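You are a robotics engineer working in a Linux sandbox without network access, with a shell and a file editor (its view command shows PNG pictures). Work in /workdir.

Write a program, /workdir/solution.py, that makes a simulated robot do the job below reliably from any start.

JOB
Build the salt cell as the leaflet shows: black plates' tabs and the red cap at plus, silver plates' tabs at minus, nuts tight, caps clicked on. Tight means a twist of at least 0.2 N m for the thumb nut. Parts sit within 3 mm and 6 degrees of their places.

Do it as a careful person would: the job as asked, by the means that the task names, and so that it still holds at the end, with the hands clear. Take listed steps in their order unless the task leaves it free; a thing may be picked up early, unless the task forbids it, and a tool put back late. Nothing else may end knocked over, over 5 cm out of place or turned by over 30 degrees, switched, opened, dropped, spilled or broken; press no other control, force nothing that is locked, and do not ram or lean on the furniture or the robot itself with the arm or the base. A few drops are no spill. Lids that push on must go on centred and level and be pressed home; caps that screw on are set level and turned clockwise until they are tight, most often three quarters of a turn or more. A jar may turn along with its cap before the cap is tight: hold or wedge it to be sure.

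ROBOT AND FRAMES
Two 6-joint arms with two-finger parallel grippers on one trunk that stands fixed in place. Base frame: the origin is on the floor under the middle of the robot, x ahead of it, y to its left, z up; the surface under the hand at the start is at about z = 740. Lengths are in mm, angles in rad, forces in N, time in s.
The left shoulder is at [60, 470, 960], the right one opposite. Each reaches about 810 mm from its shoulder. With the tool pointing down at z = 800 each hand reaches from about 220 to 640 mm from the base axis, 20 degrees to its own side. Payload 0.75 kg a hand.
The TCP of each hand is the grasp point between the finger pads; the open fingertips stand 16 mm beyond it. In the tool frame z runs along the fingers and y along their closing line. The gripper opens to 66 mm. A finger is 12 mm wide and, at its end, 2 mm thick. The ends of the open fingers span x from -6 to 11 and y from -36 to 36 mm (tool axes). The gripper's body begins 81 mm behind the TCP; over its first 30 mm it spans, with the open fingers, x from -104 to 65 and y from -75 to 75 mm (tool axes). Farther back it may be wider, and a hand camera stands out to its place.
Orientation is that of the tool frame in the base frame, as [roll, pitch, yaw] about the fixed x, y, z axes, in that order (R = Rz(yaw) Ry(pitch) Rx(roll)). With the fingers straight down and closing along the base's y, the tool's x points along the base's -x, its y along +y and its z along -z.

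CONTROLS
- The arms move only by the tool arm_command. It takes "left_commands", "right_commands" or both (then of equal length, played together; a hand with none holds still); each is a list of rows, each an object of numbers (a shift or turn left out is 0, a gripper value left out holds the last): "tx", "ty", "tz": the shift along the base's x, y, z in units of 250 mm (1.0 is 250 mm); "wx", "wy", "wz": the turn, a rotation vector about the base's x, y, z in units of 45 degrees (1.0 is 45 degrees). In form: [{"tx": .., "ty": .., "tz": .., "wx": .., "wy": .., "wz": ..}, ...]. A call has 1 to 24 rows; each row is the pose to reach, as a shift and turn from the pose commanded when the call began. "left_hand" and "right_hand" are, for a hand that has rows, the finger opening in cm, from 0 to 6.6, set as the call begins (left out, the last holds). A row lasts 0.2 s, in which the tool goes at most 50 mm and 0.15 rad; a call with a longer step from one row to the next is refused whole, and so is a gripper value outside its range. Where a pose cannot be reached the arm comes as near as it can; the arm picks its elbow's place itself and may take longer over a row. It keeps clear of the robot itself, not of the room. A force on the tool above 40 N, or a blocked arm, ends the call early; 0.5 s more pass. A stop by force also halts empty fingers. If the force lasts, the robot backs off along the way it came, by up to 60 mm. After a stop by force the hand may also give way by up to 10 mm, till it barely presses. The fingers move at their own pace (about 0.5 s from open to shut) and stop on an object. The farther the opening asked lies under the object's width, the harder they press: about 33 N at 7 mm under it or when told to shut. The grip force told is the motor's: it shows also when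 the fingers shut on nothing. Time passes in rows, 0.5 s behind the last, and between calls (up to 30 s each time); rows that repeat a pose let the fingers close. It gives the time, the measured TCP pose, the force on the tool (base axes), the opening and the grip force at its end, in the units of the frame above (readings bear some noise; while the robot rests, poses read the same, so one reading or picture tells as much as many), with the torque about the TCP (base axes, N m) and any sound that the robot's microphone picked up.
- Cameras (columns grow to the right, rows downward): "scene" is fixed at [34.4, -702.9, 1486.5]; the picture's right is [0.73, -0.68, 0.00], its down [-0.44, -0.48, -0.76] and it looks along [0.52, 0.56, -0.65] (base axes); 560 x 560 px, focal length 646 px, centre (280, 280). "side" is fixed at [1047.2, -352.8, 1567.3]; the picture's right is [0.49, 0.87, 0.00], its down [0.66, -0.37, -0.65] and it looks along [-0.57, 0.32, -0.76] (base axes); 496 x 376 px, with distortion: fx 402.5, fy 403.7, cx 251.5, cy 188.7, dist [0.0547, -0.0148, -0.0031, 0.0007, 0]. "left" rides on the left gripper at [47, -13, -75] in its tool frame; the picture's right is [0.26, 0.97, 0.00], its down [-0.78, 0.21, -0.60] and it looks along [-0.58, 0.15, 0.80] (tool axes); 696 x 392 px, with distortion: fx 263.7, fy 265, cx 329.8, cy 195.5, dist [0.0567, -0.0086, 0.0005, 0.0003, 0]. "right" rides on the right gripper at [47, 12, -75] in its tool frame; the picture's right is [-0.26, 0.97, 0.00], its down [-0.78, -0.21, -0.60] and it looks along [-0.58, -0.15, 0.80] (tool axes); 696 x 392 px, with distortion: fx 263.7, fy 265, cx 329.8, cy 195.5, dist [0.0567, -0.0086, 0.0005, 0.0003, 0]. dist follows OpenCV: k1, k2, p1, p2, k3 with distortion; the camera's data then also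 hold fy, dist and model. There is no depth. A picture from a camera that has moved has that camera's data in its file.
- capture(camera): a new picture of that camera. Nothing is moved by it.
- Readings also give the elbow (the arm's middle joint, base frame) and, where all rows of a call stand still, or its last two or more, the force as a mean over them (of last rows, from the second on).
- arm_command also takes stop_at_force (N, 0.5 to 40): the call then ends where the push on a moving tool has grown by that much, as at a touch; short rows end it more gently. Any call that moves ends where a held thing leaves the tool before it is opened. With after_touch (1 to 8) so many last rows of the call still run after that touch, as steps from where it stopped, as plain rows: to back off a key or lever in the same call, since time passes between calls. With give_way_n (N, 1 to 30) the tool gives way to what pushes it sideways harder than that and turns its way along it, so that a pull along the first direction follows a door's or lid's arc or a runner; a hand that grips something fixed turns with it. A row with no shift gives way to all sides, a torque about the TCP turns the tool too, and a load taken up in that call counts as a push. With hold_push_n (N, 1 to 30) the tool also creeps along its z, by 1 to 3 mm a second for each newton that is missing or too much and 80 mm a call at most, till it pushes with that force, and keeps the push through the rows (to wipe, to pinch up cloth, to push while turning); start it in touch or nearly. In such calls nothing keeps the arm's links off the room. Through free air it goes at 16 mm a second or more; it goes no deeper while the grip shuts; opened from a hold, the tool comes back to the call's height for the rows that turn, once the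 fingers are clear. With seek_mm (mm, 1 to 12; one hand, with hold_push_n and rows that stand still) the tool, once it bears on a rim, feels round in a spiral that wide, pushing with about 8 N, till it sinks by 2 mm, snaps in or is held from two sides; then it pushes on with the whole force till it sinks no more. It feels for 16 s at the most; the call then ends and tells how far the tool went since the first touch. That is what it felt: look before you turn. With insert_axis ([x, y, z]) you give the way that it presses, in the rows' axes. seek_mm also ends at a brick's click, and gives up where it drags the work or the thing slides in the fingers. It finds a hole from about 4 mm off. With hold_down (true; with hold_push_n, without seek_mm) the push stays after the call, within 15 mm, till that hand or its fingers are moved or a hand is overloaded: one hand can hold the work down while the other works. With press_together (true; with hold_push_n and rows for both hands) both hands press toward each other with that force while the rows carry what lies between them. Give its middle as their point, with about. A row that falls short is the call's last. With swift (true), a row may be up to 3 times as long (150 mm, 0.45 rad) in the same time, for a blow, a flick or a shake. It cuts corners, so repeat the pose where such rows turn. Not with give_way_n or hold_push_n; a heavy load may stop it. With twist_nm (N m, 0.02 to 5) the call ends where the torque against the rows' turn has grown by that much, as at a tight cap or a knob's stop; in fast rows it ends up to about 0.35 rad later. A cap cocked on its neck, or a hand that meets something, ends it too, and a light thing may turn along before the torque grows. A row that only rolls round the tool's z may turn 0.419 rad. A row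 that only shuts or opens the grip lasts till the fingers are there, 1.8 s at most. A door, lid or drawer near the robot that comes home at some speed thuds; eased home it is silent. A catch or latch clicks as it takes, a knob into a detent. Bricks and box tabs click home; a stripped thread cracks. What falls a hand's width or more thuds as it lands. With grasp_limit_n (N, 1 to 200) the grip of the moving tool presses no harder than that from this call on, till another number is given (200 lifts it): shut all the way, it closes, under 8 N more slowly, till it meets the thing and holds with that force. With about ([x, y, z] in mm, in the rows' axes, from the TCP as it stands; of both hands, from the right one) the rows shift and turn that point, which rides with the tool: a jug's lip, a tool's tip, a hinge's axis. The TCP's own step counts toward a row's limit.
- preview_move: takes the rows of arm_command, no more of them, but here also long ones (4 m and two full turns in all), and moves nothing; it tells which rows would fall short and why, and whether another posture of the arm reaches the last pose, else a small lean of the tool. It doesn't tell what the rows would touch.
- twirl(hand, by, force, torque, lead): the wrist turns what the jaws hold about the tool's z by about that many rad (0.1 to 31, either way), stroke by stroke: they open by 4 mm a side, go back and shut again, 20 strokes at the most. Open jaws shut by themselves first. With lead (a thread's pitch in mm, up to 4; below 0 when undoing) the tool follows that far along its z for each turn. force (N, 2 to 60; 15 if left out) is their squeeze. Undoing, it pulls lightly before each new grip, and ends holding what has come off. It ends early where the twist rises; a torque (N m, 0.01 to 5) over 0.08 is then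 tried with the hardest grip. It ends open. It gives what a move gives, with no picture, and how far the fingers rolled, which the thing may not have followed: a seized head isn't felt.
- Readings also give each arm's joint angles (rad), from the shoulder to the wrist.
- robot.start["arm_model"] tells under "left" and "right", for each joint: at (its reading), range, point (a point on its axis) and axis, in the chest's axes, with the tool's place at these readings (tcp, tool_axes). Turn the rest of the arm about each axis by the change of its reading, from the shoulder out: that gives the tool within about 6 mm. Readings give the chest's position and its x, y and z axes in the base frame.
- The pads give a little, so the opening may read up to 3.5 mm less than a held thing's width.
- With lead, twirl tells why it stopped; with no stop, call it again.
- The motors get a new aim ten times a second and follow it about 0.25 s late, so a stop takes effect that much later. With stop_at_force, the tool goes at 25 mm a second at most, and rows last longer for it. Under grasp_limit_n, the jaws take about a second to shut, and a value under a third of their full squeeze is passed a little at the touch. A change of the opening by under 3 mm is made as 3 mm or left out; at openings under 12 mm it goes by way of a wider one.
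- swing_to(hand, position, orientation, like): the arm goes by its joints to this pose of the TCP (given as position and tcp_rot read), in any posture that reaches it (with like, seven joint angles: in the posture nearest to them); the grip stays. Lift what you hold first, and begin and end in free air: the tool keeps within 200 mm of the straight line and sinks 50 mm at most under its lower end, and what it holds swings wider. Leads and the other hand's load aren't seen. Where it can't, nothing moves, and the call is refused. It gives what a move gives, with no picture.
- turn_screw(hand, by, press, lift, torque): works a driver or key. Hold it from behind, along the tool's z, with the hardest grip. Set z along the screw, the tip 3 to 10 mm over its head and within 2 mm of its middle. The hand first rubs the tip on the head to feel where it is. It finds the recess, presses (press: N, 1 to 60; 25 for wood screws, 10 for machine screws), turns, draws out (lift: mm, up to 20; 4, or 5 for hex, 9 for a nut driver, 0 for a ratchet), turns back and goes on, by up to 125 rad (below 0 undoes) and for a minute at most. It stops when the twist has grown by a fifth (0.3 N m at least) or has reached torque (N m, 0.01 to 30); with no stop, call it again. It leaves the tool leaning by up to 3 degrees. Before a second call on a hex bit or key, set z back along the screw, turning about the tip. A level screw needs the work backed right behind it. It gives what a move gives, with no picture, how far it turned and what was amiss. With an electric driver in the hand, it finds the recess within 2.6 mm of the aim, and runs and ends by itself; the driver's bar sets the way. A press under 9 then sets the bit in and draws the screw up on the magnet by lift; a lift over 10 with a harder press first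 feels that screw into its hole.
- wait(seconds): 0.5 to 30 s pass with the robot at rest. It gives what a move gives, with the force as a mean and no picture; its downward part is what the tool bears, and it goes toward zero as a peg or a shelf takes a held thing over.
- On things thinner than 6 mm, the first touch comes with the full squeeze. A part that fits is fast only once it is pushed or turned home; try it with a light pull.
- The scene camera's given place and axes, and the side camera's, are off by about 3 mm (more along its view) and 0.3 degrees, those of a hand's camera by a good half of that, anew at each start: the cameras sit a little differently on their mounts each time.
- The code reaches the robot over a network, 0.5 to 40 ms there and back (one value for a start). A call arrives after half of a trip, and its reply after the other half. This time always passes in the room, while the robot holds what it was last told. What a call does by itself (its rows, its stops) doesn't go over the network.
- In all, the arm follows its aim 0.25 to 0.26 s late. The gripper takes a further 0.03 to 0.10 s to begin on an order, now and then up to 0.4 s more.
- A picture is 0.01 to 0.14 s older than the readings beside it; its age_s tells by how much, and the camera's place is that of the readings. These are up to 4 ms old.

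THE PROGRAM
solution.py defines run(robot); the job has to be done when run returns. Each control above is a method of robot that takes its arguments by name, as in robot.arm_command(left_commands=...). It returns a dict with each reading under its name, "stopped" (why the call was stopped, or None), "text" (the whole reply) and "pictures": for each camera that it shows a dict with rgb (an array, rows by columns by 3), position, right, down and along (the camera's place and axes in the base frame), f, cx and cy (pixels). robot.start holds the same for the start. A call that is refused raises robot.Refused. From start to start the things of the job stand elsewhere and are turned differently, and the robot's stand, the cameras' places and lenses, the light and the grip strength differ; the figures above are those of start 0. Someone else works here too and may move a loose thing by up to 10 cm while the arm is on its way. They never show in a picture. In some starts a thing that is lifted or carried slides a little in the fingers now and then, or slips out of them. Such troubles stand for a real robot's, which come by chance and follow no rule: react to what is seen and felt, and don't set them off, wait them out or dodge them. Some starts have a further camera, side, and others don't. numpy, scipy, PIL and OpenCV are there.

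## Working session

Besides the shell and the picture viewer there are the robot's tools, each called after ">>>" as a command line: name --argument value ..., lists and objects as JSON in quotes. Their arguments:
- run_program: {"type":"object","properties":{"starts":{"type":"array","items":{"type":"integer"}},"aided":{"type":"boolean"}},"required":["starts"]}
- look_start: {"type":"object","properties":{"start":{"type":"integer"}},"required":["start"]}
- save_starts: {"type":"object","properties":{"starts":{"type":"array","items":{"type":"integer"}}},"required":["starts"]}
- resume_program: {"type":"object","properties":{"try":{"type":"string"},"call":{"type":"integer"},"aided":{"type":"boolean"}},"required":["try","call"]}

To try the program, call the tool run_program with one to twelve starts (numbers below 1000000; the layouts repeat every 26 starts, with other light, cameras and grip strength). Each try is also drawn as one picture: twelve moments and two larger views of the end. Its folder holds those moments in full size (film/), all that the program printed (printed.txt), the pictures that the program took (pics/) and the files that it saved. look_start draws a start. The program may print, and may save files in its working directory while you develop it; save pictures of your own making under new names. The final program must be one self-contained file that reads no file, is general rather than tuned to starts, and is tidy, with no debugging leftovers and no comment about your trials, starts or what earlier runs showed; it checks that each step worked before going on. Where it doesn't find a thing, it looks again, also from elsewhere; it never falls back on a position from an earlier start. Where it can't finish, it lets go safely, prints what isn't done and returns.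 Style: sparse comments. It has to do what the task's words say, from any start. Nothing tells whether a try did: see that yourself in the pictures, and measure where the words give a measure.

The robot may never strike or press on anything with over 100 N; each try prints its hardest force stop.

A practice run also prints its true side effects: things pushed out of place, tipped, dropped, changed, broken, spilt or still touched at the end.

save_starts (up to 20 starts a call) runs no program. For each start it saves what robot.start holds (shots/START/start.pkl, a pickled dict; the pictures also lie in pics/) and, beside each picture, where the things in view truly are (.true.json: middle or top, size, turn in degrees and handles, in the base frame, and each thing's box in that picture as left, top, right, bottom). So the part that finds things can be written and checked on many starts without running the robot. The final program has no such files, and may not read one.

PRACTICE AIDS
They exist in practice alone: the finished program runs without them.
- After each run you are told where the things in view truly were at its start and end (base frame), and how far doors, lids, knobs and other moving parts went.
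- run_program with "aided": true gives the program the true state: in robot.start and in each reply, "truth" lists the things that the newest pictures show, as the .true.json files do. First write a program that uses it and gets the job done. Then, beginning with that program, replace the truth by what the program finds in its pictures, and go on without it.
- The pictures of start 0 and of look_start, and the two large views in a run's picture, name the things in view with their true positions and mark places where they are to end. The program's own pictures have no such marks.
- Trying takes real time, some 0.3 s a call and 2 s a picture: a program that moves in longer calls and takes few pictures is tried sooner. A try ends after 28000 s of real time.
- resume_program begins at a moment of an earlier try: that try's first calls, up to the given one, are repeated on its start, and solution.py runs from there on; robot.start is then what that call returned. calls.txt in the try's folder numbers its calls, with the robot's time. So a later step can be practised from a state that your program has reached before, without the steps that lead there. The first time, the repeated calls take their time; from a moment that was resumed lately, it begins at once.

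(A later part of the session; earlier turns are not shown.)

```bash
cd /workdir/dev; cat src/c_view.py src/d_world.py
```

```text
# ---------------------------------------------------------------- pictures

# One finger in the tool frame, y counted outward from its pad: the tip, the waist and the knuckle.
FINGER_TIP = np.array([[-2.3, 0.2, 16], [7.9, 0.2, 16], [7.5, 2.1, 16], [-2.3, 2.1, 16]])
FINGER_WAIST = np.array([[-17.8, 4.3, -30], [17.2, 4.3, -30], [17.2, 21.2, -30], [-17.8, 21.2, -30]])
FINGER_KNUCKLE = np.array([[17, 2, -30], [20, 22, -32], [25, 42, -48], [29, 2, -48], [29, 42, -62],
                           [-26, 4, -62], [-26, 42, -62], [-18, 4, -30]])
RIMMED = [MATERIALS.index('white'), MATERIALS.index('yellow')]  # these show a rim even against their own flank


def colour_features(rgb):
    light = rgb.mean(-1) + 0.15
    return np.stack([(rgb[..., 0] - rgb[..., 1]) / light, (rgb[..., 2] - rgb[..., 1]) / light,
                     np.log(np.maximum(light, 0.05) / 1.15)], -1)


def strangeness(features, material):
    """How many spreads a colour lies from a material's."""
    row = PALETTE[MATERIALS.index(material) if isinstance(material, str) else material]
    return norm((features - row[..., :3]) / row[..., 3:], axis=-1)


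class View:
    """A picture taken from the pose `camera`. A hand's view also has the camera's mount and the opening."""

    def __init__(self, picture, camera, mount=None, opening=None):
        self.rgb = np.asarray(picture['rgb'], np.float32)
        self.focal = np.array([picture['f'], picture.get('fy', picture['f'])], float)
        self.centre = np.array([picture['cx'], picture['cy']], float)
        self.lens = np.array(picture.get('dist', np.zeros(5)), float)
        self.camera = camera
        self.image = None
        self.free = np.zeros(self.rgb.shape[:2], np.uint8)
        self.free[3:-3, 3:-3] = 1
        if mount is not None:
            self.mask_fingers(mount, opening)

    def pixels(self, points, camera=None):
        p = carry(inv(self.camera if camera is None else camera), points)
        x, y = np.moveaxis(np.clip(p[..., :2] / np.maximum(p[..., 2:], 1), -1.9, 1.9), -1, 0)
        k1, k2, p1, p2, k3 = self.lens
        r2 = x * x + y * y
        scale = 1 + r2 * (k1 + r2 * (k2 + r2 * k3))
        bent = [x * scale + 2 * p1 * x * y + p2 * (r2 + 2 * x * x), y * scale + p1 * (r2 + 2 * y * y) + 2 * p2 * x * y]
        return np.where(p[..., 2:] > 5, np.stack(bent, -1) * self.focal + self.centre, -99)

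    def rays(self, pixels):
        flat = (np.asarray(pixels, float).reshape(-1, 1, 2) - self.centre) / self.focal
        flat = cv2.undistortPoints(flat, np.eye(3), self.lens)[:, 0]
        return unit(np.c_[flat, np.ones(len(flat))] @ self.camera[:3, :3].T)

    def ground(self, pixels, z):
        rays, eye = self.rays(pixels), self.camera[:3, 3]
        return eye + rays * ((z - eye[2]) / np.minimum(rays[:, 2], -1e-3))[:, None]

    def mask_fingers(self, mount, opening):
        for side in SIDES:
            for part in (np.r_[FINGER_TIP, FINGER_WAIST], FINGER_KNUCKLE):
                points = (part + [0, opening / 2, 0]) * [1, side, 1]
                p = carry(inv(mount), points)
                hull = cv2.convexHull((p[:, :2] / np.maximum(p[:, 2:], 4)).astype(np.float32))[:, 0]
                rim = np.concatenate([np.linspace(a, b, 30) for a, b in zip(hull, np.roll(hull, -1, 0))])
                rim = np.round(self.pixels(np.c_[rim, np.ones(len(rim))] * 50, np.eye(4))).astype(np.int32)
                cv2.fillPoly(self.free, [rim], 0)
                cv2.polylines(self.free, [rim], True, 0, 5)

    @staticmethod
    def sample(image, pixels, interpolation=cv2.INTER_LINEAR):
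        flat = np.asarray(pixels, np.float32).reshape(-1, 2)
        grid = np.pad(flat, ((0, -len(flat) % 512 or 512), (0, 0))).reshape(-1, 512, 2)
        values = cv2.remap(image, grid[..., 0].copy(), grid[..., 1].copy(), interpolation)
        return values.reshape(-1, *image.shape[2:])[:len(flat)].reshape(np.shape(pixels)[:-1] + image.shape[2:])

    def visible(self, pixels):
        return self.sample(self.free, pixels, cv2.INTER_NEAREST) > 0

    def covers(self, points, camera=None):
        """Whether each point is in view and near enough for a small part to be told."""
        camera = self.camera if camera is None else camera
        return self.visible(self.pixels(points, camera)) & (norm(points - camera[:3, 3], axis=-1) < 430)

    def oddness(self, points, material):
        """How many spreads the colour at a good third of these points lies from a material's."""
        pixels = self.pixels(points)
        odd = strangeness(colour_features(self.sample(self.image, pixels)), material)[self.visible(pixels)]
        return np.percentile(odd, 35) if len(odd) else np.inf

    def shows(self, solids, pose):
        spots = np.concatenate([np.linspace(solid.lo, solid.hi, 5) for solid in solids])
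        return self.visible(self.pixels(carry(pose, spots))).any()

    def table_colour(self):
        x, y = np.meshgrid(np.arange(270, 720, 6.0), np.arange(-600, 450, 6.0))
        pixels = self.pixels(np.stack([x, y, np.full_like(x, TABLE)], -1).reshape(-1, 3))
        seen = self.sample(self.rgb, pixels[self.visible(pixels)])
        seen = seen[seen.mean(1) > 0.5 * np.percentile(seen.mean(1), 80)]
        tints = seen / seen.mean(1, keepdims=True)
        odd = norm(tints - np.median(tints, 0), axis=1)
        return np.percentile(seen[odd <= np.percentile(odd, 60)], 60, axis=0)

    def balance(self, white):
        self.image = (self.rgb / white).astype(np.float32)

    def cast(self, bodies, rays):
        """Distance and material of what each ray meets first. A body is a pair of solids and their pose."""
        depth, material = np.full(len(rays), np.inf), np.full(len(rays), -1)
        for solids, pose in bodies:
            origin, local = carry(inv(pose), self.camera[:3, 3]), rays @ pose[:3, :3]
            for solid in solids:
                distance = solid.hit(origin, local)
                nearer = distance < depth
                depth[nearer], material[nearer] = distance[nearer], solid.material
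        return depth, material

    def model_edges(self, bodies, masked=True):
        """The bodies' edges that should show: point, pixel, outward normal, pixels per mm, material, body."""
        eye = self.camera[:3, 3]
        rows = [np.zeros((0, 11))]
        for index, (solids, pose) in enumerate(bodies):
            R = pose[:3, :3]
            for solid in solids:
                o = solid.outline(carry(inv(pose), eye))
                rows.append(np.c_[carry(pose, o[:, :3]), o[:, 3:6] @ R.T, o[:, 6:] @ R.T,
                                  np.tile([solid.material, index], (len(o), 1))])
        rows = np.concatenate(rows)
        rows = rows[self.visible(self.pixels(rows[:, :3])) | (not masked)]
        points, tangents, outward = rows[:, :3], rows[:, 3:6], rows[:, 6:9]
        material, owner = rows[:, 9].astype(int), rows[:, 10].astype(int)
        pixels = self.pixels(points)
        slopes = np.stack([(self.pixels(points + step) - pixels) * 20 for step in np.eye(3) / 20], -1)
        normals = unit(np.einsum('nij,nj->ni', slopes, tangents))[:, ::-1] * [1, -1]
        gain = np.einsum('ni,nij->nj', normals, slopes)
        sign = np.sign((gain * outward).sum(1))[:, None]
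        normals, gain = normals * sign, gain * sign
        keep = np.ones(len(rows), bool)
        if len(rows):
            distance = norm(points - eye, axis=1)
            depth, inside = self.cast(bodies, self.rays(pixels - 1.2 * normals))
            behind, outside = self.cast(bodies, self.rays(pixels + 1.2 * normals))
            keep = (inside == material) & (abs(depth - distance) < 4) & (behind > distance - 2.5)
            keep &= (outside != material) | np.isin(material, RIMMED) & (behind < distance + 6)
        return [a[keep] for a in (points, pixels, normals, gain, material, owner)]

    def picture_edges(self, pixels, normals, material, reach):
        """The three best steps in colour along each normal: their offsets in pixels and their weights."""
        steps = np.arange(-int(reach.max()) - 2.5, int(reach.max()) + 2.6, 0.5)
        line = pixels[:, None] + steps[:, None] * normals[:, None]
        along = (normals[:, ::-1] * [1, -1])[:, None]
        rgb = sum(self.sample(self.image, line + k * along) for k in (-1, 0, 1)) / 3
        free = self.visible(line)
        change = rgb[:, 2:] - rgb[:, :-2]
        change = (change[:, 2:] + 2 * change[:, 1:-1] + change[:, :-2])[:, 2:-2] / 4
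        grey = change.mean(-1, keepdims=True)
        size = norm(grey + 2 * (change - grey), axis=-1)
        before, at, after = size[:, :-2], size[:, 1:-1], size[:, 2:]
        offsets = steps[5:-5] + 0.25 * np.clip((after - before) / (2 * at - before - after + 1e-6), -1, 1)
        odd = strangeness(colour_features(rgb), material[:, None])
        inner, outer = odd[:, 1:-9], odd[:, 9:-1]
        weight = (at >= before) & (at > after) & (abs(offsets) < reach[:, None]) & free[:, 1:-9] & free[:, 9:-1]
        weight = weight * at ** 2 / (at ** 2 + 0.07 ** 2) / (1 + (inner / 3) ** 4) / (1 + np.exp(np.clip(2 * (inner - outer), -9, 9)))
        best = np.argsort(-weight, axis=1)[:, :3]
        return np.take_along_axis(offsets, best, 1), np.take_along_axis(weight, best, 1)

    def fit(self, bodies, basis, guess=0):
        """Lays the bodies' edges on the picture's.

        basis[0] turns standard normal unknowns into the camera's twist, basis[1:] into the bodies'.
        Gives the unknowns, their covariance, and for each body its edges sought and found.
        """
        first = [self.camera] + [pose for _, pose in bodies]
        ones = np.eye(basis.shape[2])
        total, belief, information = np.zeros(len(ones)) + guess, ones, 0 * ones
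        sought = found = np.zeros(len(bodies))
        for number in range(3):
            poses = [twisted(pose, twist) for pose, twist in zip(first, basis @ total)]
            self.camera = poses[0]
            points, pixels, normals, gain, material, owner = self.model_edges(
                [(solids, pose) for (solids, _), pose in zip(bodies, poses[1:])])
            if len(points) < 6:
                break
            J = -np.c_[gain, np.cross(points - poses[0][:3, 3], gain)] @ basis[0]
            for index in np.unique(owner):
                own = owner == index
                J[own] += np.c_[gain[own], np.cross(points[own] - poses[index + 1][:3, 3], gain[own])] @ basis[index + 1]
            scatter = np.sqrt(((J @ belief) * J).sum(1))
            reach = np.clip(2.5 * scatter + 2, 3, 30)
            offsets, weights = self.picture_edges(pixels, normals, material, reach)
            step, information, agreed = agree(J, offsets, weights, total, belief, reach)
            total = total + step
            belief = inv(ones + information / (30 if number == 0 else 1))
            sought, found = np.bincount(owner, minlength=len(bodies)), np.bincount(owner, agreed, len(bodies))
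        self.camera = first[0]
        return total, inv(ones + information), sought, found

    def fit_alone(self, solids, pose, doubt, others=()):
        """Fits one body among others that stay. Gives its pose, and its edges sought and found."""
        basis = np.zeros((len(others) + 2, 6, 6))
        basis[1] = np.kron(np.eye(2), pose[:3, :3]) @ np.sqrt(doubt)
        unknowns, _, sought, found = self.fit([(solids, pose), *[(other.solids, other.pose) for other in others]], basis)
        return twisted(pose, basis[1] @ unknowns), sought[0], found[0]


def agree(J, offsets, weights, total, belief, reach):
    """The step that most edge candidates agree on, the information they give, and each edge's support."""
    def support(steps, width):
        miss = offsets - (steps @ J.T)[..., None]
        return weights * np.exp(-0.5 * (miss / width) ** 2)

    def cost(steps, width):
        return ((total + steps) ** 2).sum(-1) / 2 - np.log(support(steps, width).max(-1) + 0.15).sum(-1) / 3

    starts = np.zeros((1, len(total)))
    if np.percentile(reach, 90) > 6:
        draws = np.random.default_rng(0).standard_normal((300, len(total))) @ np.linalg.cholesky(belief).T
        starts = np.r_[starts, draws[np.argsort(cost(draws, np.maximum(reach / 6, 1)[:, None]))[:4]]]
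    results = []
    for step in starts:
        for width in np.geomspace(np.maximum(reach / 4, 1.0), 0.6, 9):
            share = support(step, width[:, None])
            share = share / (share.sum(1, keepdims=True) + 0.08)
            trust = (share * weights).sum(1) / (1.5 * width) ** 2
            target = (share * offsets).sum(1) / (share.sum(1) + 1e-9)
            information = J.T @ (J * trust[:, None])
            step = np.linalg.solve(np.eye(len(total)) + information, J.T @ (trust * target) - total)
        results.append((cost(step, 0.8), step, information))
    _, step, information = min(results, key=lambda r: r[0])
    return step, information, np.minimum(support(step, 1.0).max(1) * 2.5, 1)


# ---------------------------------------------------------------- what is known of the world

class Thing:
    """A part or a camera. `seat` is its pose on the hand or the cell that carries it, else in the base frame."""

    def __init__(self, kind, seat, carrier=None):
        self.kind, self.seat, self.carrier = kind, seat, carrier
        self.solids = SHAPES.get(kind, [])
        self.low = np.min([solid.lo for solid in self.solids] or [0 * UP], 0)
        self.high = np.max([solid.hi for solid in self.solids] or [0 * UP], 0)
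        self.corners = np.stack(np.meshgrid(*zip(self.low, self.high)), -1).reshape(-1, 3)
        self.slots = None
        self.sought, self.match = 0, 0.0

    @property
    def pose(self):
        return self.seat if self.carrier is None else self.carrier.pose @ self.seat

    @property
    def place(self):
        return self.pose[:3, 3]

    def slopes(self, size):
        """Its twist per unit of each of the world's unknowns."""
        if self.carrier is None:
            H, R = np.zeros((6, size)), np.eye(3)
        else:
            H, R = self.carrier.slopes(size), self.carrier.pose[:3, :3]
            H[:3] += np.cross(H[3:].T, R @ self.seat[:3, 3]).T
        H[:, self.slots] = np.kron(np.eye(2), R)
        return H

    def correct(self, change):
        self.seat = twisted(self.seat, change)


class World:
    """One Kalman filter over the arms' errors, the cameras' mounts and the parts' poses."""

    def __init__(self):
        self.members, self.things = [], []
        self.doubt = np.zeros((0, 0))

    @property
    def cell(self):
        return next((thing for thing in self.things if thing.kind == 'cell'), None)

    def loose(self, kind):
        return [thing for thing in self.things if thing.kind == kind and thing.carrier is None]

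    def enrol(self, member, doubt):
        member.slots = slice(len(self.doubt), len(self.doubt) + len(doubt))
        self.doubt = np.pad(self.doubt, (0, len(doubt)))
        self.members.append(member)
        self.reset(member.slots, doubt)
        return member

    def add(self, kind, pose, doubt, carrier=None):
        thing = self.enrol(Thing(kind, pose), doubt)
        self.put(thing, pose, doubt, carrier)
        self.things.append(thing)
        return thing

    def seeming(self, camera, place):
        """The twist, per unit of each unknown, that a camera's errors put into what it finds on a level face."""
        H, ray = camera.slopes(len(self.doubt)), place - camera.place
        shift = H[:3] + np.cross(H[3:].T, ray).T
        return np.r_[shift - np.outer(ray / ray[2], shift[2]), np.outer(UP, H[5])]

    def discover(self, kind, pose, doubt, camera):
        """Adds a thing whose pose shares the errors of the camera that found it."""
        thing = self.add(kind, pose, doubt)
        link = np.eye(len(self.doubt))
        link[thing.slots] += self.seeming(camera, thing.place)
        self.doubt = link @ self.doubt @ link.T
        return thing

    def reset(self, slots, doubt, kept=0.0):
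        self.doubt[slots] *= kept
        self.doubt[:, slots] *= kept
        self.doubt[slots, slots] += doubt

    def put(self, thing, pose, doubt, carrier=None):
        thing.seat, thing.carrier = pose if carrier is None else inv(carrier.pose) @ pose, carrier
        self.blur(thing, doubt, 0.0)

    def blur(self, thing, doubt, kept=1.0):
        """Adds a doubt that is given in the thing's own axes."""
        turn = np.kron(np.eye(2), thing.seat[:3, :3])
        self.reset(thing.slots, turn @ doubt @ turn.T, kept)

    def observe(self, camera, view, least=0.55, tries=1):
        """Fits the things in view, and learns from it if enough of their edges are found."""
        view.camera = camera.pose
        for thing in self.things:
            thing.sought, thing.match = 0, 0.0
            self.blur(thing, spread([0.03, 0.03, 0], [0, 0, 0.02]))
        seen = [thing for thing in self.things if view.shows(thing.solids, thing.pose)]
        if not seen:
            return False
        root = np.linalg.cholesky(self.doubt + 1e-12 * np.eye(len(self.doubt)))
        basis = np.array([member.slopes(len(root)) for member in (camera, *seen)]) @ root
        _, size, axes = np.linalg.svd((basis * TWIST_SCALE[:, None]).reshape(-1, len(root)), full_matrices=False)
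        axes = axes[size > 0.05].T
        for number in range(tries):
            guess = np.random.default_rng(number).standard_normal(axes.shape[1]) * min(number, 1.2)
            unknowns, left, sought, found = view.fit([(thing.solids, thing.pose) for thing in seen], basis @ axes, guess)
            for thing, count, share in zip(seen, sought, found / np.maximum(sought, 12)):
                thing.sought, thing.match = count, share
            if found.sum() >= max(least * sought.sum(), 15):
                gain = root @ axes
                self.doubt -= gain @ (np.eye(len(left)) - left) @ gain.T
                for member in self.members:
                    member.correct((gain @ unknowns)[member.slots])
                view.camera = camera.pose
                return True
        return False
```

```bash
cd /workdir/dev; cat src/e_arm.py src/e_arm2.py
```

```text
# ---------------------------------------------------------------- arms

ELBOW = np.array([59.55, 0, 300])
UPPER, FORE, HAND = norm(ELBOW), 300.0, 199.8
CRANK = np.arctan2(ELBOW[0], ELBOW[2])
JOINT_READINGS = [0, 1, 3, 4, 5, 6]
JOINT_SIGNS = {'left': np.array([-1, 1, 1, -1, 1, -1]), 'right': np.ones(6)}
JOINT_LOW = np.array([-3.0, -1.7, 0.44, -2.95, 0.15, -3.02])
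JOINT_HIGH = np.array([3.0, 1.195, 3.0, 2.95, 2.15, 3.02])
ROW_KEYS = ('tx', 'ty', 'tz', 'wx', 'wy', 'wz')
ROW_UNITS = np.array([250, 250, 250, 45 * DEG, 45 * DEG, 45 * DEG])


def forward(q):
    """The tool's pose from the shoulder, and its twist per unit of each joint."""
    R0 = rot_z(q[0])
    R1 = R0 @ rot_y(q[1])
    R2 = R1 @ rot_y(q[2])
    R3 = R2 @ rot_z(q[3])
    R5 = R3 @ rot_y(q[4]) @ rot_z(q[5])
    elbow = R1 @ ELBOW
    wrist = elbow + R2[:, 2] * FORE
    tcp = wrist + R5[:, 2] * HAND
    axes = np.array([UP, R0[:, 1], R0[:, 1], R2[:, 2], R3[:, 1], R5[:, 2]])
    levers = tcp - np.array([0 * UP, 0 * UP, elbow, wrist, wrist, wrist])
    return frame(tcp, R5), np.c_[np.cross(axes, levers), axes].T


def inverse(pose):
    """Joint angles for a pose from the shoulder; out of reach, the arm is stretched toward it."""
    wrist = pose[:3, 3] - pose[:3, 2] * HAND
    bend = np.arccos(np.clip((wrist @ wrist - UPPER ** 2 - FORE ** 2) / (2 * UPPER * FORE), -1, 1))
    lean = np.arctan2(norm(wrist[:2]), wrist[2]) - np.arctan2(FORE * np.sin(bend), UPPER + FORE * np.cos(bend))
    return with_wrist([heading(wrist), lean - CRANK, bend + CRANK], pose[:3, :3])


def with_wrist(q, R):
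    """The first three of these joints, and a wrist that gives the tool the axes R."""
    M = (rot_z(q[0]) @ rot_y(q[1] + q[2])).T @ R
    return np.array([*q[:3], np.arctan2(M[1, 2], M[0, 2]), np.arccos(np.clip(M[2, 2], -1, 1)), np.arctan2(M[2, 1], -M[2, 0])])


def reachable(q):
    return bool(np.all((JOINT_LOW < q) & (q < JOINT_HIGH)))


def loads(q):
    """A measure of the torque that the arm's weight puts on each joint."""
    elbow, wrist = UPPER * np.sin(q[1] + CRANK), FORE * np.sin(q[1] + q[2])
    across = np.cos(q[1] + q[2]) * np.cos(q[3]) * np.sin(q[4]) + np.sin(q[1] + q[2]) * np.cos(q[4])
    roll = -np.sin(q[1] + q[2]) * np.sin(q[3]) * np.sin(q[4])
    pitch = np.sin(q[1] + q[2]) * np.cos(q[3]) * np.cos(q[4]) + np.cos(q[1] + q[2]) * np.sin(q[4])
    return np.array([0, 3 * elbow + 2 * wrist + 100 * across, 2 * wrist + 100 * across, 100 * roll, 100 * pitch, 0]) / 300


def pointing(azimuth, tilt, roll=0.0):
    """Tool axes: fingers down, leaning by `tilt` toward `azimuth`. At a roll of pi the camera is on top."""
    return rot_z(azimuth) @ rot_y(np.pi - tilt) @ rot_z(roll)


def between(A, B, count):
    twist = twist_between(A, B)
    return [twisted(A, twist * (k + 1) / count) for k in range(count)]


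def pose_of_camera(picture):
    axes = np.array([picture['right'], picture['down'], picture['along']]).T
    return frame(picture['position'], Rotation.from_matrix(axes).as_matrix())


class Arm:
    """One arm, steered in joint space: its aim leads each joint by that joint's sag and friction."""

    SAG = np.array([0, -6.4, -2.7, -23, -20, 0]) * 1e-3
    FRICTION = np.array([2.7, 7, 6.5, 4.7, 4.7, 4.2]) * 1e-3
    FRICTION_PER_LOAD = np.array([0, 3.8, 0, 0, 0, 0]) * 1e-3
    STIFFNESS = np.array([43, 265, 227, 78, 37, 10.4]) * 1e3  # N mm per rad
    SLACK = np.array([0.5, 0.7, 0.7, 0.3, 0.3, 0.3]) * 1e-3
    # Errors of the readings: joint offsets, give under load, the shoulder's twist, and a passing twist of the tool.
    OFFSETS, GIVE, STAND, PASSING = slice(0, 6), slice(6, 12), slice(12, 18), slice(18, 24)
    ERROR_SIZES = np.r_[np.array([10, 10, 10, 40, 45, 50, 0, 1.5, 3, 6, 6, 0]) * 1e-3,
                        8, 6, 3, 0.005, 0.005, 0.002, 0.3, 0.3, 0.3, 0.0012, 0.0012, 0.0012]

    def __init__(self, robot, world, side):
        self.robot, self.world, self.side = robot, world, side
        start = robot.start
        self.shoulder = np.add(start['chest position'], start['arm_model'][side]['point'][1])
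        self.errors = np.zeros(24)
        self.slots = None
        world.enrol(self, np.diag(self.ERROR_SIZES ** 2))
        self.reply, self.q = start, self.joints(start)
        self.way, self.unsure = np.zeros(6), 0.9  # how the joints last turned, and how much of a miss to put down to the aim
        self.aim = self.aim_for(self.q, self.way)
        self.pose = self.tool(self.q)
        mount = inv(shifted(forward(self.q)[0], self.shoulder)) @ pose_of_camera(start['pictures'][side])
        self.camera = world.enrol(Thing(side, mount, self), spread(1.7, 0.2))
        self.sample_view = View(start['pictures'][side], self.camera.pose, mount, 66)
        self.whites, self.heard = [], ''

    def joints(self, reply):
        """The joint readings, which are coarse, refined by the pose that is read beside them."""
        q = np.array(reply[self.side + '_joint angles'])[JOINT_READINGS] * JOINT_SIGNS[self.side]
        R = Rotation.from_euler('xyz', reply[self.side + '_tcp_rot']).as_matrix()
        T, J = forward(q)
        weight = np.array([0.007, 0.007, 0.007, 1, 1, 1])
        miss = twist_between(T, frame(reply[self.side + '_position'] - self.shoulder, R))
        return q + np.linalg.lstsq(np.r_[J * weight[:, None], np.eye(6)], np.r_[miss * weight, np.zeros(6)])[0]

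    @property
    def opening(self):
        return self.reply[self.side + '_gripper_width']

    def tool(self, q):
        """Where the tool truly is at these joint readings."""
        e = self.errors
        T = forward(q + e[self.OFFSETS] + e[self.GIVE] * loads(q))[0]
        return twisted(twisted(frame(self.shoulder), e[self.STAND]) @ T, e[self.PASSING])

    def solve(self, pose):
        """The joint readings at which the tool truly has this pose."""
        e = self.errors
        q = inverse(inv(twisted(frame(self.shoulder), e[self.STAND])) @ twisted(pose, -e[self.PASSING]))
        q = q - e[self.OFFSETS]
        return q - e[self.GIVE] * loads(q - e[self.GIVE] * loads(q))

    def slopes(self, size):
        T, J = forward(self.q + self.errors[self.OFFSETS])
        stand = np.eye(6)
        stand[:3, 3:] = np.cross(np.eye(3), T[:3, 3]).T
        H = np.zeros((6, size))
        H[:, self.slots] = np.c_[J, J * loads(self.q), stand, np.eye(6)]
        return H

    def correct(self, change):
        self.errors += change
        self.pose = self.tool(self.q)

    def aim_for(self, q, way):
        load = loads(q)
        return q + self.SAG * load + way * (self.FRICTION + self.FRICTION_PER_LOAD * abs(load))

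    def send(self, aims, opening=None, **options):
        """Plays joint aims as rows. Tells why the robot stopped, if it did."""
        rows = []
        for before, aim in zip([self.aim] + aims, aims):
            step = twist_between(forward(before)[0], forward(aim)[0])
            rows += list(np.linspace(before, aim, int(max(norm(step[:3]) / 47, norm(step[3:]) / 0.14)) + 2)[1:])
        if opening is not None:
            options[self.side + '_hand'] = float(np.clip(opening, 0, 66)) / 10
        for first in range(0, len(rows), 24):
            start = forward(self.aim)[0]
            commands = [dict(zip(ROW_KEYS, (twist_between(start, forward(aim)[0]) / ROW_UNITS).tolist()))
                        for aim in rows[first:first + 24]]
            try:
                self.reply = self.robot.arm_command(**{self.side + '_commands': commands}, **options)
            except self.robot.Refused as refusal:
                self.arrive()
                raise Trouble(str(refusal)) from refusal
            self.heard += self.reply.get('heard', '')
            self.aim = rows[first:first + 24][-1]
            stopped = self.reply['stopped'] or next((key for key in self.reply if 'out of reach' in key), None)
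            if stopped:
                return stopped
        return None

    def follow(self, path, opening=None, pause=0, touch=False, **options):
        """Leads the joints along a path, after `pause` rows for the fingers. Without a touch it learns from its miss."""
        aims, q, way = [self.aim] * pause, self.q, self.way
        for number, target in enumerate(path):
            moves = ((target - q) * way > 0) | (abs(target - q) > self.SLACK)
            way = np.where(moves, np.sign(target - q), way)
            if number == 0 and (way != self.way).any():
                aims.append(self.aim_for(q, way))
            q = np.where(moves, target, q)
            aims.append(self.aim_for(q, way))
        stopped = self.send(aims + aims[-1:], opening, **options)
        self.way = way
        self.arrive(stopped)
        if len(path) and not (stopped or touch):
            miss = norm(forward(q)[1] @ (self.q - q) * TWIST_SCALE)
            self.aim = self.aim + (self.q - q) * max(self.unsure, 0.2 if miss < 7 else 0.7)
            self.unsure /= 1 + self.unsure
        return stopped

    def arrive(self, stopped=None):
        q = self.joints(self.reply)
        if stopped:
            self.aim, self.way, self.unsure = q, np.zeros(6), 0.9
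        kept = np.exp(-norm(q - self.q) / 0.25)
        J = forward(q)[1] * np.minimum(0.4 * abs(q - self.q) + 1e-4, 0.2e-3)
        passing = slice(self.slots.start + self.PASSING.start, self.slots.stop)
        self.world.reset(passing, (1 - kept ** 2) * np.diag(self.ERROR_SIZES[self.PASSING] ** 2) + J @ J.T, kept)
        self.errors[self.PASSING] *= kept
        self.q, self.pose = q, self.tool(q)

    def line(self, start, end, step=25.0):
        twist = twist_between(start, end)
        count = int(max(norm(twist[:3]), 250 * norm(twist[3:])) / step) + 1
        return [self.solve(pose) for pose in between(start, end, count)]

    def capture(self):
        picture = self.robot.capture(camera=self.side)['pictures'][self.side]
        view = View(picture, self.camera.pose, self.camera.seat, self.opening)
        if len(self.whites) < 3:
            self.whites.append(view.table_colour())
        view.balance(np.mean(self.whites, 0))
        return view


# ---------------------------------------------------------------- moving clear of things

def shell(x, y, z, step):
    """Points on the faces of a box."""
    grid = np.stack(np.meshgrid(*[np.linspace(a, b, int((b - a) / step) + 2) for a, b in (x, y, z)], indexing='ij'), -1)
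    skin = np.ones(grid.shape[:3], bool)
    skin[1:-1, 1:-1, 1:-1] = False
    return grid[skin]


HOUSING = np.concatenate([shell((-22, 22), (-74, 74), (-98, -72), 8), shell((-105, -30), (-23, 23), (-138, -90), 10),
                          shell((30, 63), (3, 21), (-92, -70), 9), shell((-30, 30), (-22, 22), (-140, -92), 10),
                          shell((-30, 30), (-32, 32), (-215, -140), 12)])
FINGER = np.concatenate([*np.linspace(FINGER_TIP, FINGER_WAIST, 11),
                         shell((-22, 22), (4, 25), (-48, -30), 8), shell((-29, 29), (2, 28), (-72, -48), 9)])
PLINTH = box('jet', (-300, 172), (-800, 800), (TABLE, 845))
LEAFLET_BEHIND, LEAFLET_SIDE, LEAFLET_LEAN = 125, 330, 0.25  # the room behind the cell that is left to the leaflet
HOVER = 32
HOME = (0, -0.1, 2.1, 0, 1.0)
Vantage = namedtuple('Vantage', 'cost hand pose')


def cost_of(choice):
    return choice.cost


class Hand(Arm):
    """An arm that plans its way among the known things."""

    def __init__(self, robot, world, side):
        super().__init__(robot, world, side)
        self.shunned = []

    @contextmanager
    def trying(self, pose):
        """A tool pose at which a trouble comes up is shunned from then on."""
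        self.shunned.append(pose)
        yield
        self.shunned.pop()

    def dislike(self, pose):
        return sum(4 for shunned in self.shunned if norm((pose - shunned)[:3] * [100, 100, 100, 1]) < 25)

    @property
    def load(self):
        return next((thing for thing in self.world.things if thing.carrier is self), None)

    def outer_points(self, poses, opening, load=None):
        """Points on the hand, and on a load, for each tool pose."""
        parts = [HOUSING * [1, -np.sign(self.shoulder[1]), 1]]
        parts += [(FINGER + [0, opening / 2, 0]) * [1, side, 1] for side in SIDES]
        if load is not None:
            parts += [carry(load.seat, shell(*zip(solid.lo, solid.hi), 9)) for solid in load.solids]
        poses = np.asarray(poses)
        return np.concatenate(parts) @ poses[:, :3, :3].transpose(0, 2, 1) + poses[:, None, :3, 3]

    def room(self, poses, opening, load=None, spare=()):
        """For each tool pose, the gap between the hand and the nearest thing, up to 25 mm."""
        points = self.outer_points(poses, opening, load)
        gaps = np.minimum(points[..., 2] - TABLE, PLINTH.distance(points))
        gaps[:, len(HOUSING):] += 10 * (load is None)  # fingers may come down to the table
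        lowest, highest = points.min((0, 1)), points.max((0, 1))
        for thing in self.world.things:
            if not isinstance(thing.carrier, Arm) and thing not in spare:
                corners = carry(thing.pose, thing.corners)
                low, high = corners.min(0) - 28, corners.max(0) + 28
                if np.all((low < highest) & (high > lowest)):
                    near = np.all((points > low) & (points < high), -1)
                    local = carry(inv(thing.pose), points[near])
                    gaps[near] = np.min([gaps[near]] + [solid.distance(local) for solid in thing.solids], 0)
        gaps[:, :len(HOUSING)] -= 3
        return np.minimum(gaps.min(1), 25)

    def strain(self, pose):
        """How awkward a tool pose is for the joints; infinite where they cannot take it."""
        q = self.solve(pose)
        over = [(1.2 - q[2]) / 0.2, (0.58 - q[4]) / 0.1, (abs(q[3]) - 2.0) / 0.4, (abs(q[5]) - 2.6) / 0.15, (q[1] - 1.0) / 0.1]
        return np.sum(np.maximum(over, 0) ** 2) if reachable(q) else np.inf

    def ascent(self, pose, height, pull):
        """Joint path from a pose: straight up at first, then on to a height, drawn in toward the shoulder."""
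        inward = unit((self.shoulder - pose[:3, 3]) * [1, 1, 0])
        rise = max(height - pose[2, 3], 0)
        knee = shifted(pose, min(rise, 25) * UP)
        for more in range(0, 100, 5):
            top = shifted(pose, rise * UP + (pull + more) * inward)
            if self.solve(top)[2] > 0.7:
                break
        return [self.solve(pose)] + self.line(pose, knee, 30)[:bool(rise)] + self.line(knee, top, 40)[:9 * (rise > 25 or pull + more > 0)]

    def crossings(self, a, b):
        """Joint paths from a to b. Those that keep a load level come first."""
        A, B = forward(a)[0], forward(b)[0]
        shift = norm((A - B)[:3, 3])
        if self.load:
            change = B[:3, :3] @ A[:3, :3].T
            yaw = np.arctan2(change[1, 0] - change[0, 1], change[0, 0] + change[1, 1])
            rest = vector_of(rot_z(-yaw) @ change)
            for turn in (yaw, yaw - np.copysign(2 * np.pi, yaw)):
                shares = np.linspace(0, 1, int(max(shift / 38, np.hypot(turn, norm(rest)) / 0.13)) + 2)
                yield [with_wrist(a + (b - a) * k, rot_z(turn * k) @ rot_of(rest * k) @ A[:3, :3]) for k in shares]
        yield list(np.linspace(a, b, int(max(shift / 42, abs(b - a).max() / 0.13)) + 2))

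    def passes(self, path, opening, gap):
        path = np.array(path)
        if not reachable(path[1:-1]) or len(path) > 1 and abs(np.diff(path, axis=0)).max() > 0.6:
            return False
        poses = [self.tool(q) for q in np.r_[path, (path[1:] + path[:-1]) / 2]]
        return self.room(poses, opening, self.load).min() >= gap

    def nears_leaflet(self, poses, opening, load=None):
        cell = self.world.cell
        if cell is None:
            return False
        x, y, z = (self.outer_points(poses, opening, load) - cell.place).T
        return np.any((abs(y) < LEAFLET_SIDE) & (x > LEAFLET_BEHIND + LEAFLET_LEAN * z))

    def route(self, goal, opening):
        """Joint path up, across and down to a pose, or None."""
        needed = np.minimum(self.room([self.pose, goal], opening, self.load) - 1.5, 6)
        for choice in range(3):
            for pull, height in [(pull, height) for pull in (0, 60, 130) for height in (0, 800, 835, 870, 910, 960)]:
                up, down = self.ascent(self.pose, height, pull), self.ascent(goal, height, pull)
                for across in list(self.crossings(up[-1], down[-1]))[choice:choice + 1]:
                    if (self.passes(across, opening, 16 if len(across) > 2 else min(needed))
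                            and not self.nears_leaflet([self.tool(q) for q in across], opening, self.load)
                            and self.passes(up, opening, needed[0]) and self.passes(down, opening, needed[1])):
                        return up[1:] + across[1:] + down[-2::-1]
        return None

    def move(self, path, opening=None, **options):
        """Follows a path and notices a load that is gone."""
        stopped = self.follow(path, opening, **options)
        load = self.load
        if load and opening is None and (self.opening < PARTS[load.kind].width - 7 or 'left the tool' in (stopped or '')):
            raise Lost(load, 'slipped out of the fingers')
        return stopped

    def go(self, pose, step=25.0, **options):
        path = self.line(self.pose, pose, step)
        if not reachable(np.array(path[-1])):
            raise Trouble('out of reach')
        return self.move(path, **options)

    def travel(self, goal, opening=None):
        for _ in range(3):
            path = self.route(goal, max(self.opening, opening or 0)) if reachable(self.solve(goal)) else None
            if path is None:
                raise Trouble('no clear way')
            if not self.move(path, opening):
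                return
        raise Trouble('the arm is held up')

    def park(self):
        q = np.r_[HOME, self.q[5]]
        if abs(q - self.q).max() > 0.1:
            self.travel(self.tool(q))

    def vantage(self, spot, roll, distance=300):
        """The cost and the pose of looking down on a spot as steeply as the arm allows."""
        options = []
        for tilt, more in product(range(0, 56, 7), (1, 1.3)):
            R = pointing(heading(spot - self.shoulder), tilt * DEG, roll)
            ray = R @ rot_y(-20 * DEG) @ UP
            pose = frame(spot - ray * distance * more - R @ self.camera.seat[:3, 3], R)
            cost = self.strain(pose) + 8 * ray[:2] @ ray[:2] + 5 * (more - 1)
            if cost < np.inf and (pose[2, 3] < TABLE + distance * 0.45 or pose[0, 3] < PLINTH.hi[0] + 50
                                  or self.nears_leaflet([pose], 66)):
                cost = np.inf
            options.append(Vantage(cost, self, pose))
        return min(options, key=cost_of)

    def grip(self, opening):
        self.follow([], opening, pause=2)

    def look(self):
        """Takes a picture and learns from it. A load that has slid in the fingers is sought more widely."""
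        view, load = self.capture(), self.load
        if load:
            self.world.blur(load, spread(0.25, np.multiply(0.4, PARTS[load.kind].play)))
        self.world.observe(self.camera, view)
        if load and load.match < 0.6:
            pose, sought, found = view.fit_alone(load.solids, load.pose, spread(3, np.multiply(5, PARTS[load.kind].play)))
            LOG('wide', load.kind, round(load.match, 2), round(found / max(sought, 12), 2), carry(inv(load.pose), pose[:3, 3]))
            if found / max(sought, 12) > max(load.match + 0.2, 0.6):
                self.world.put(load, pose, spread(1, np.multiply(1.5, PARTS[load.kind].play)), self)
                self.world.observe(self.camera, view)
        return view
```

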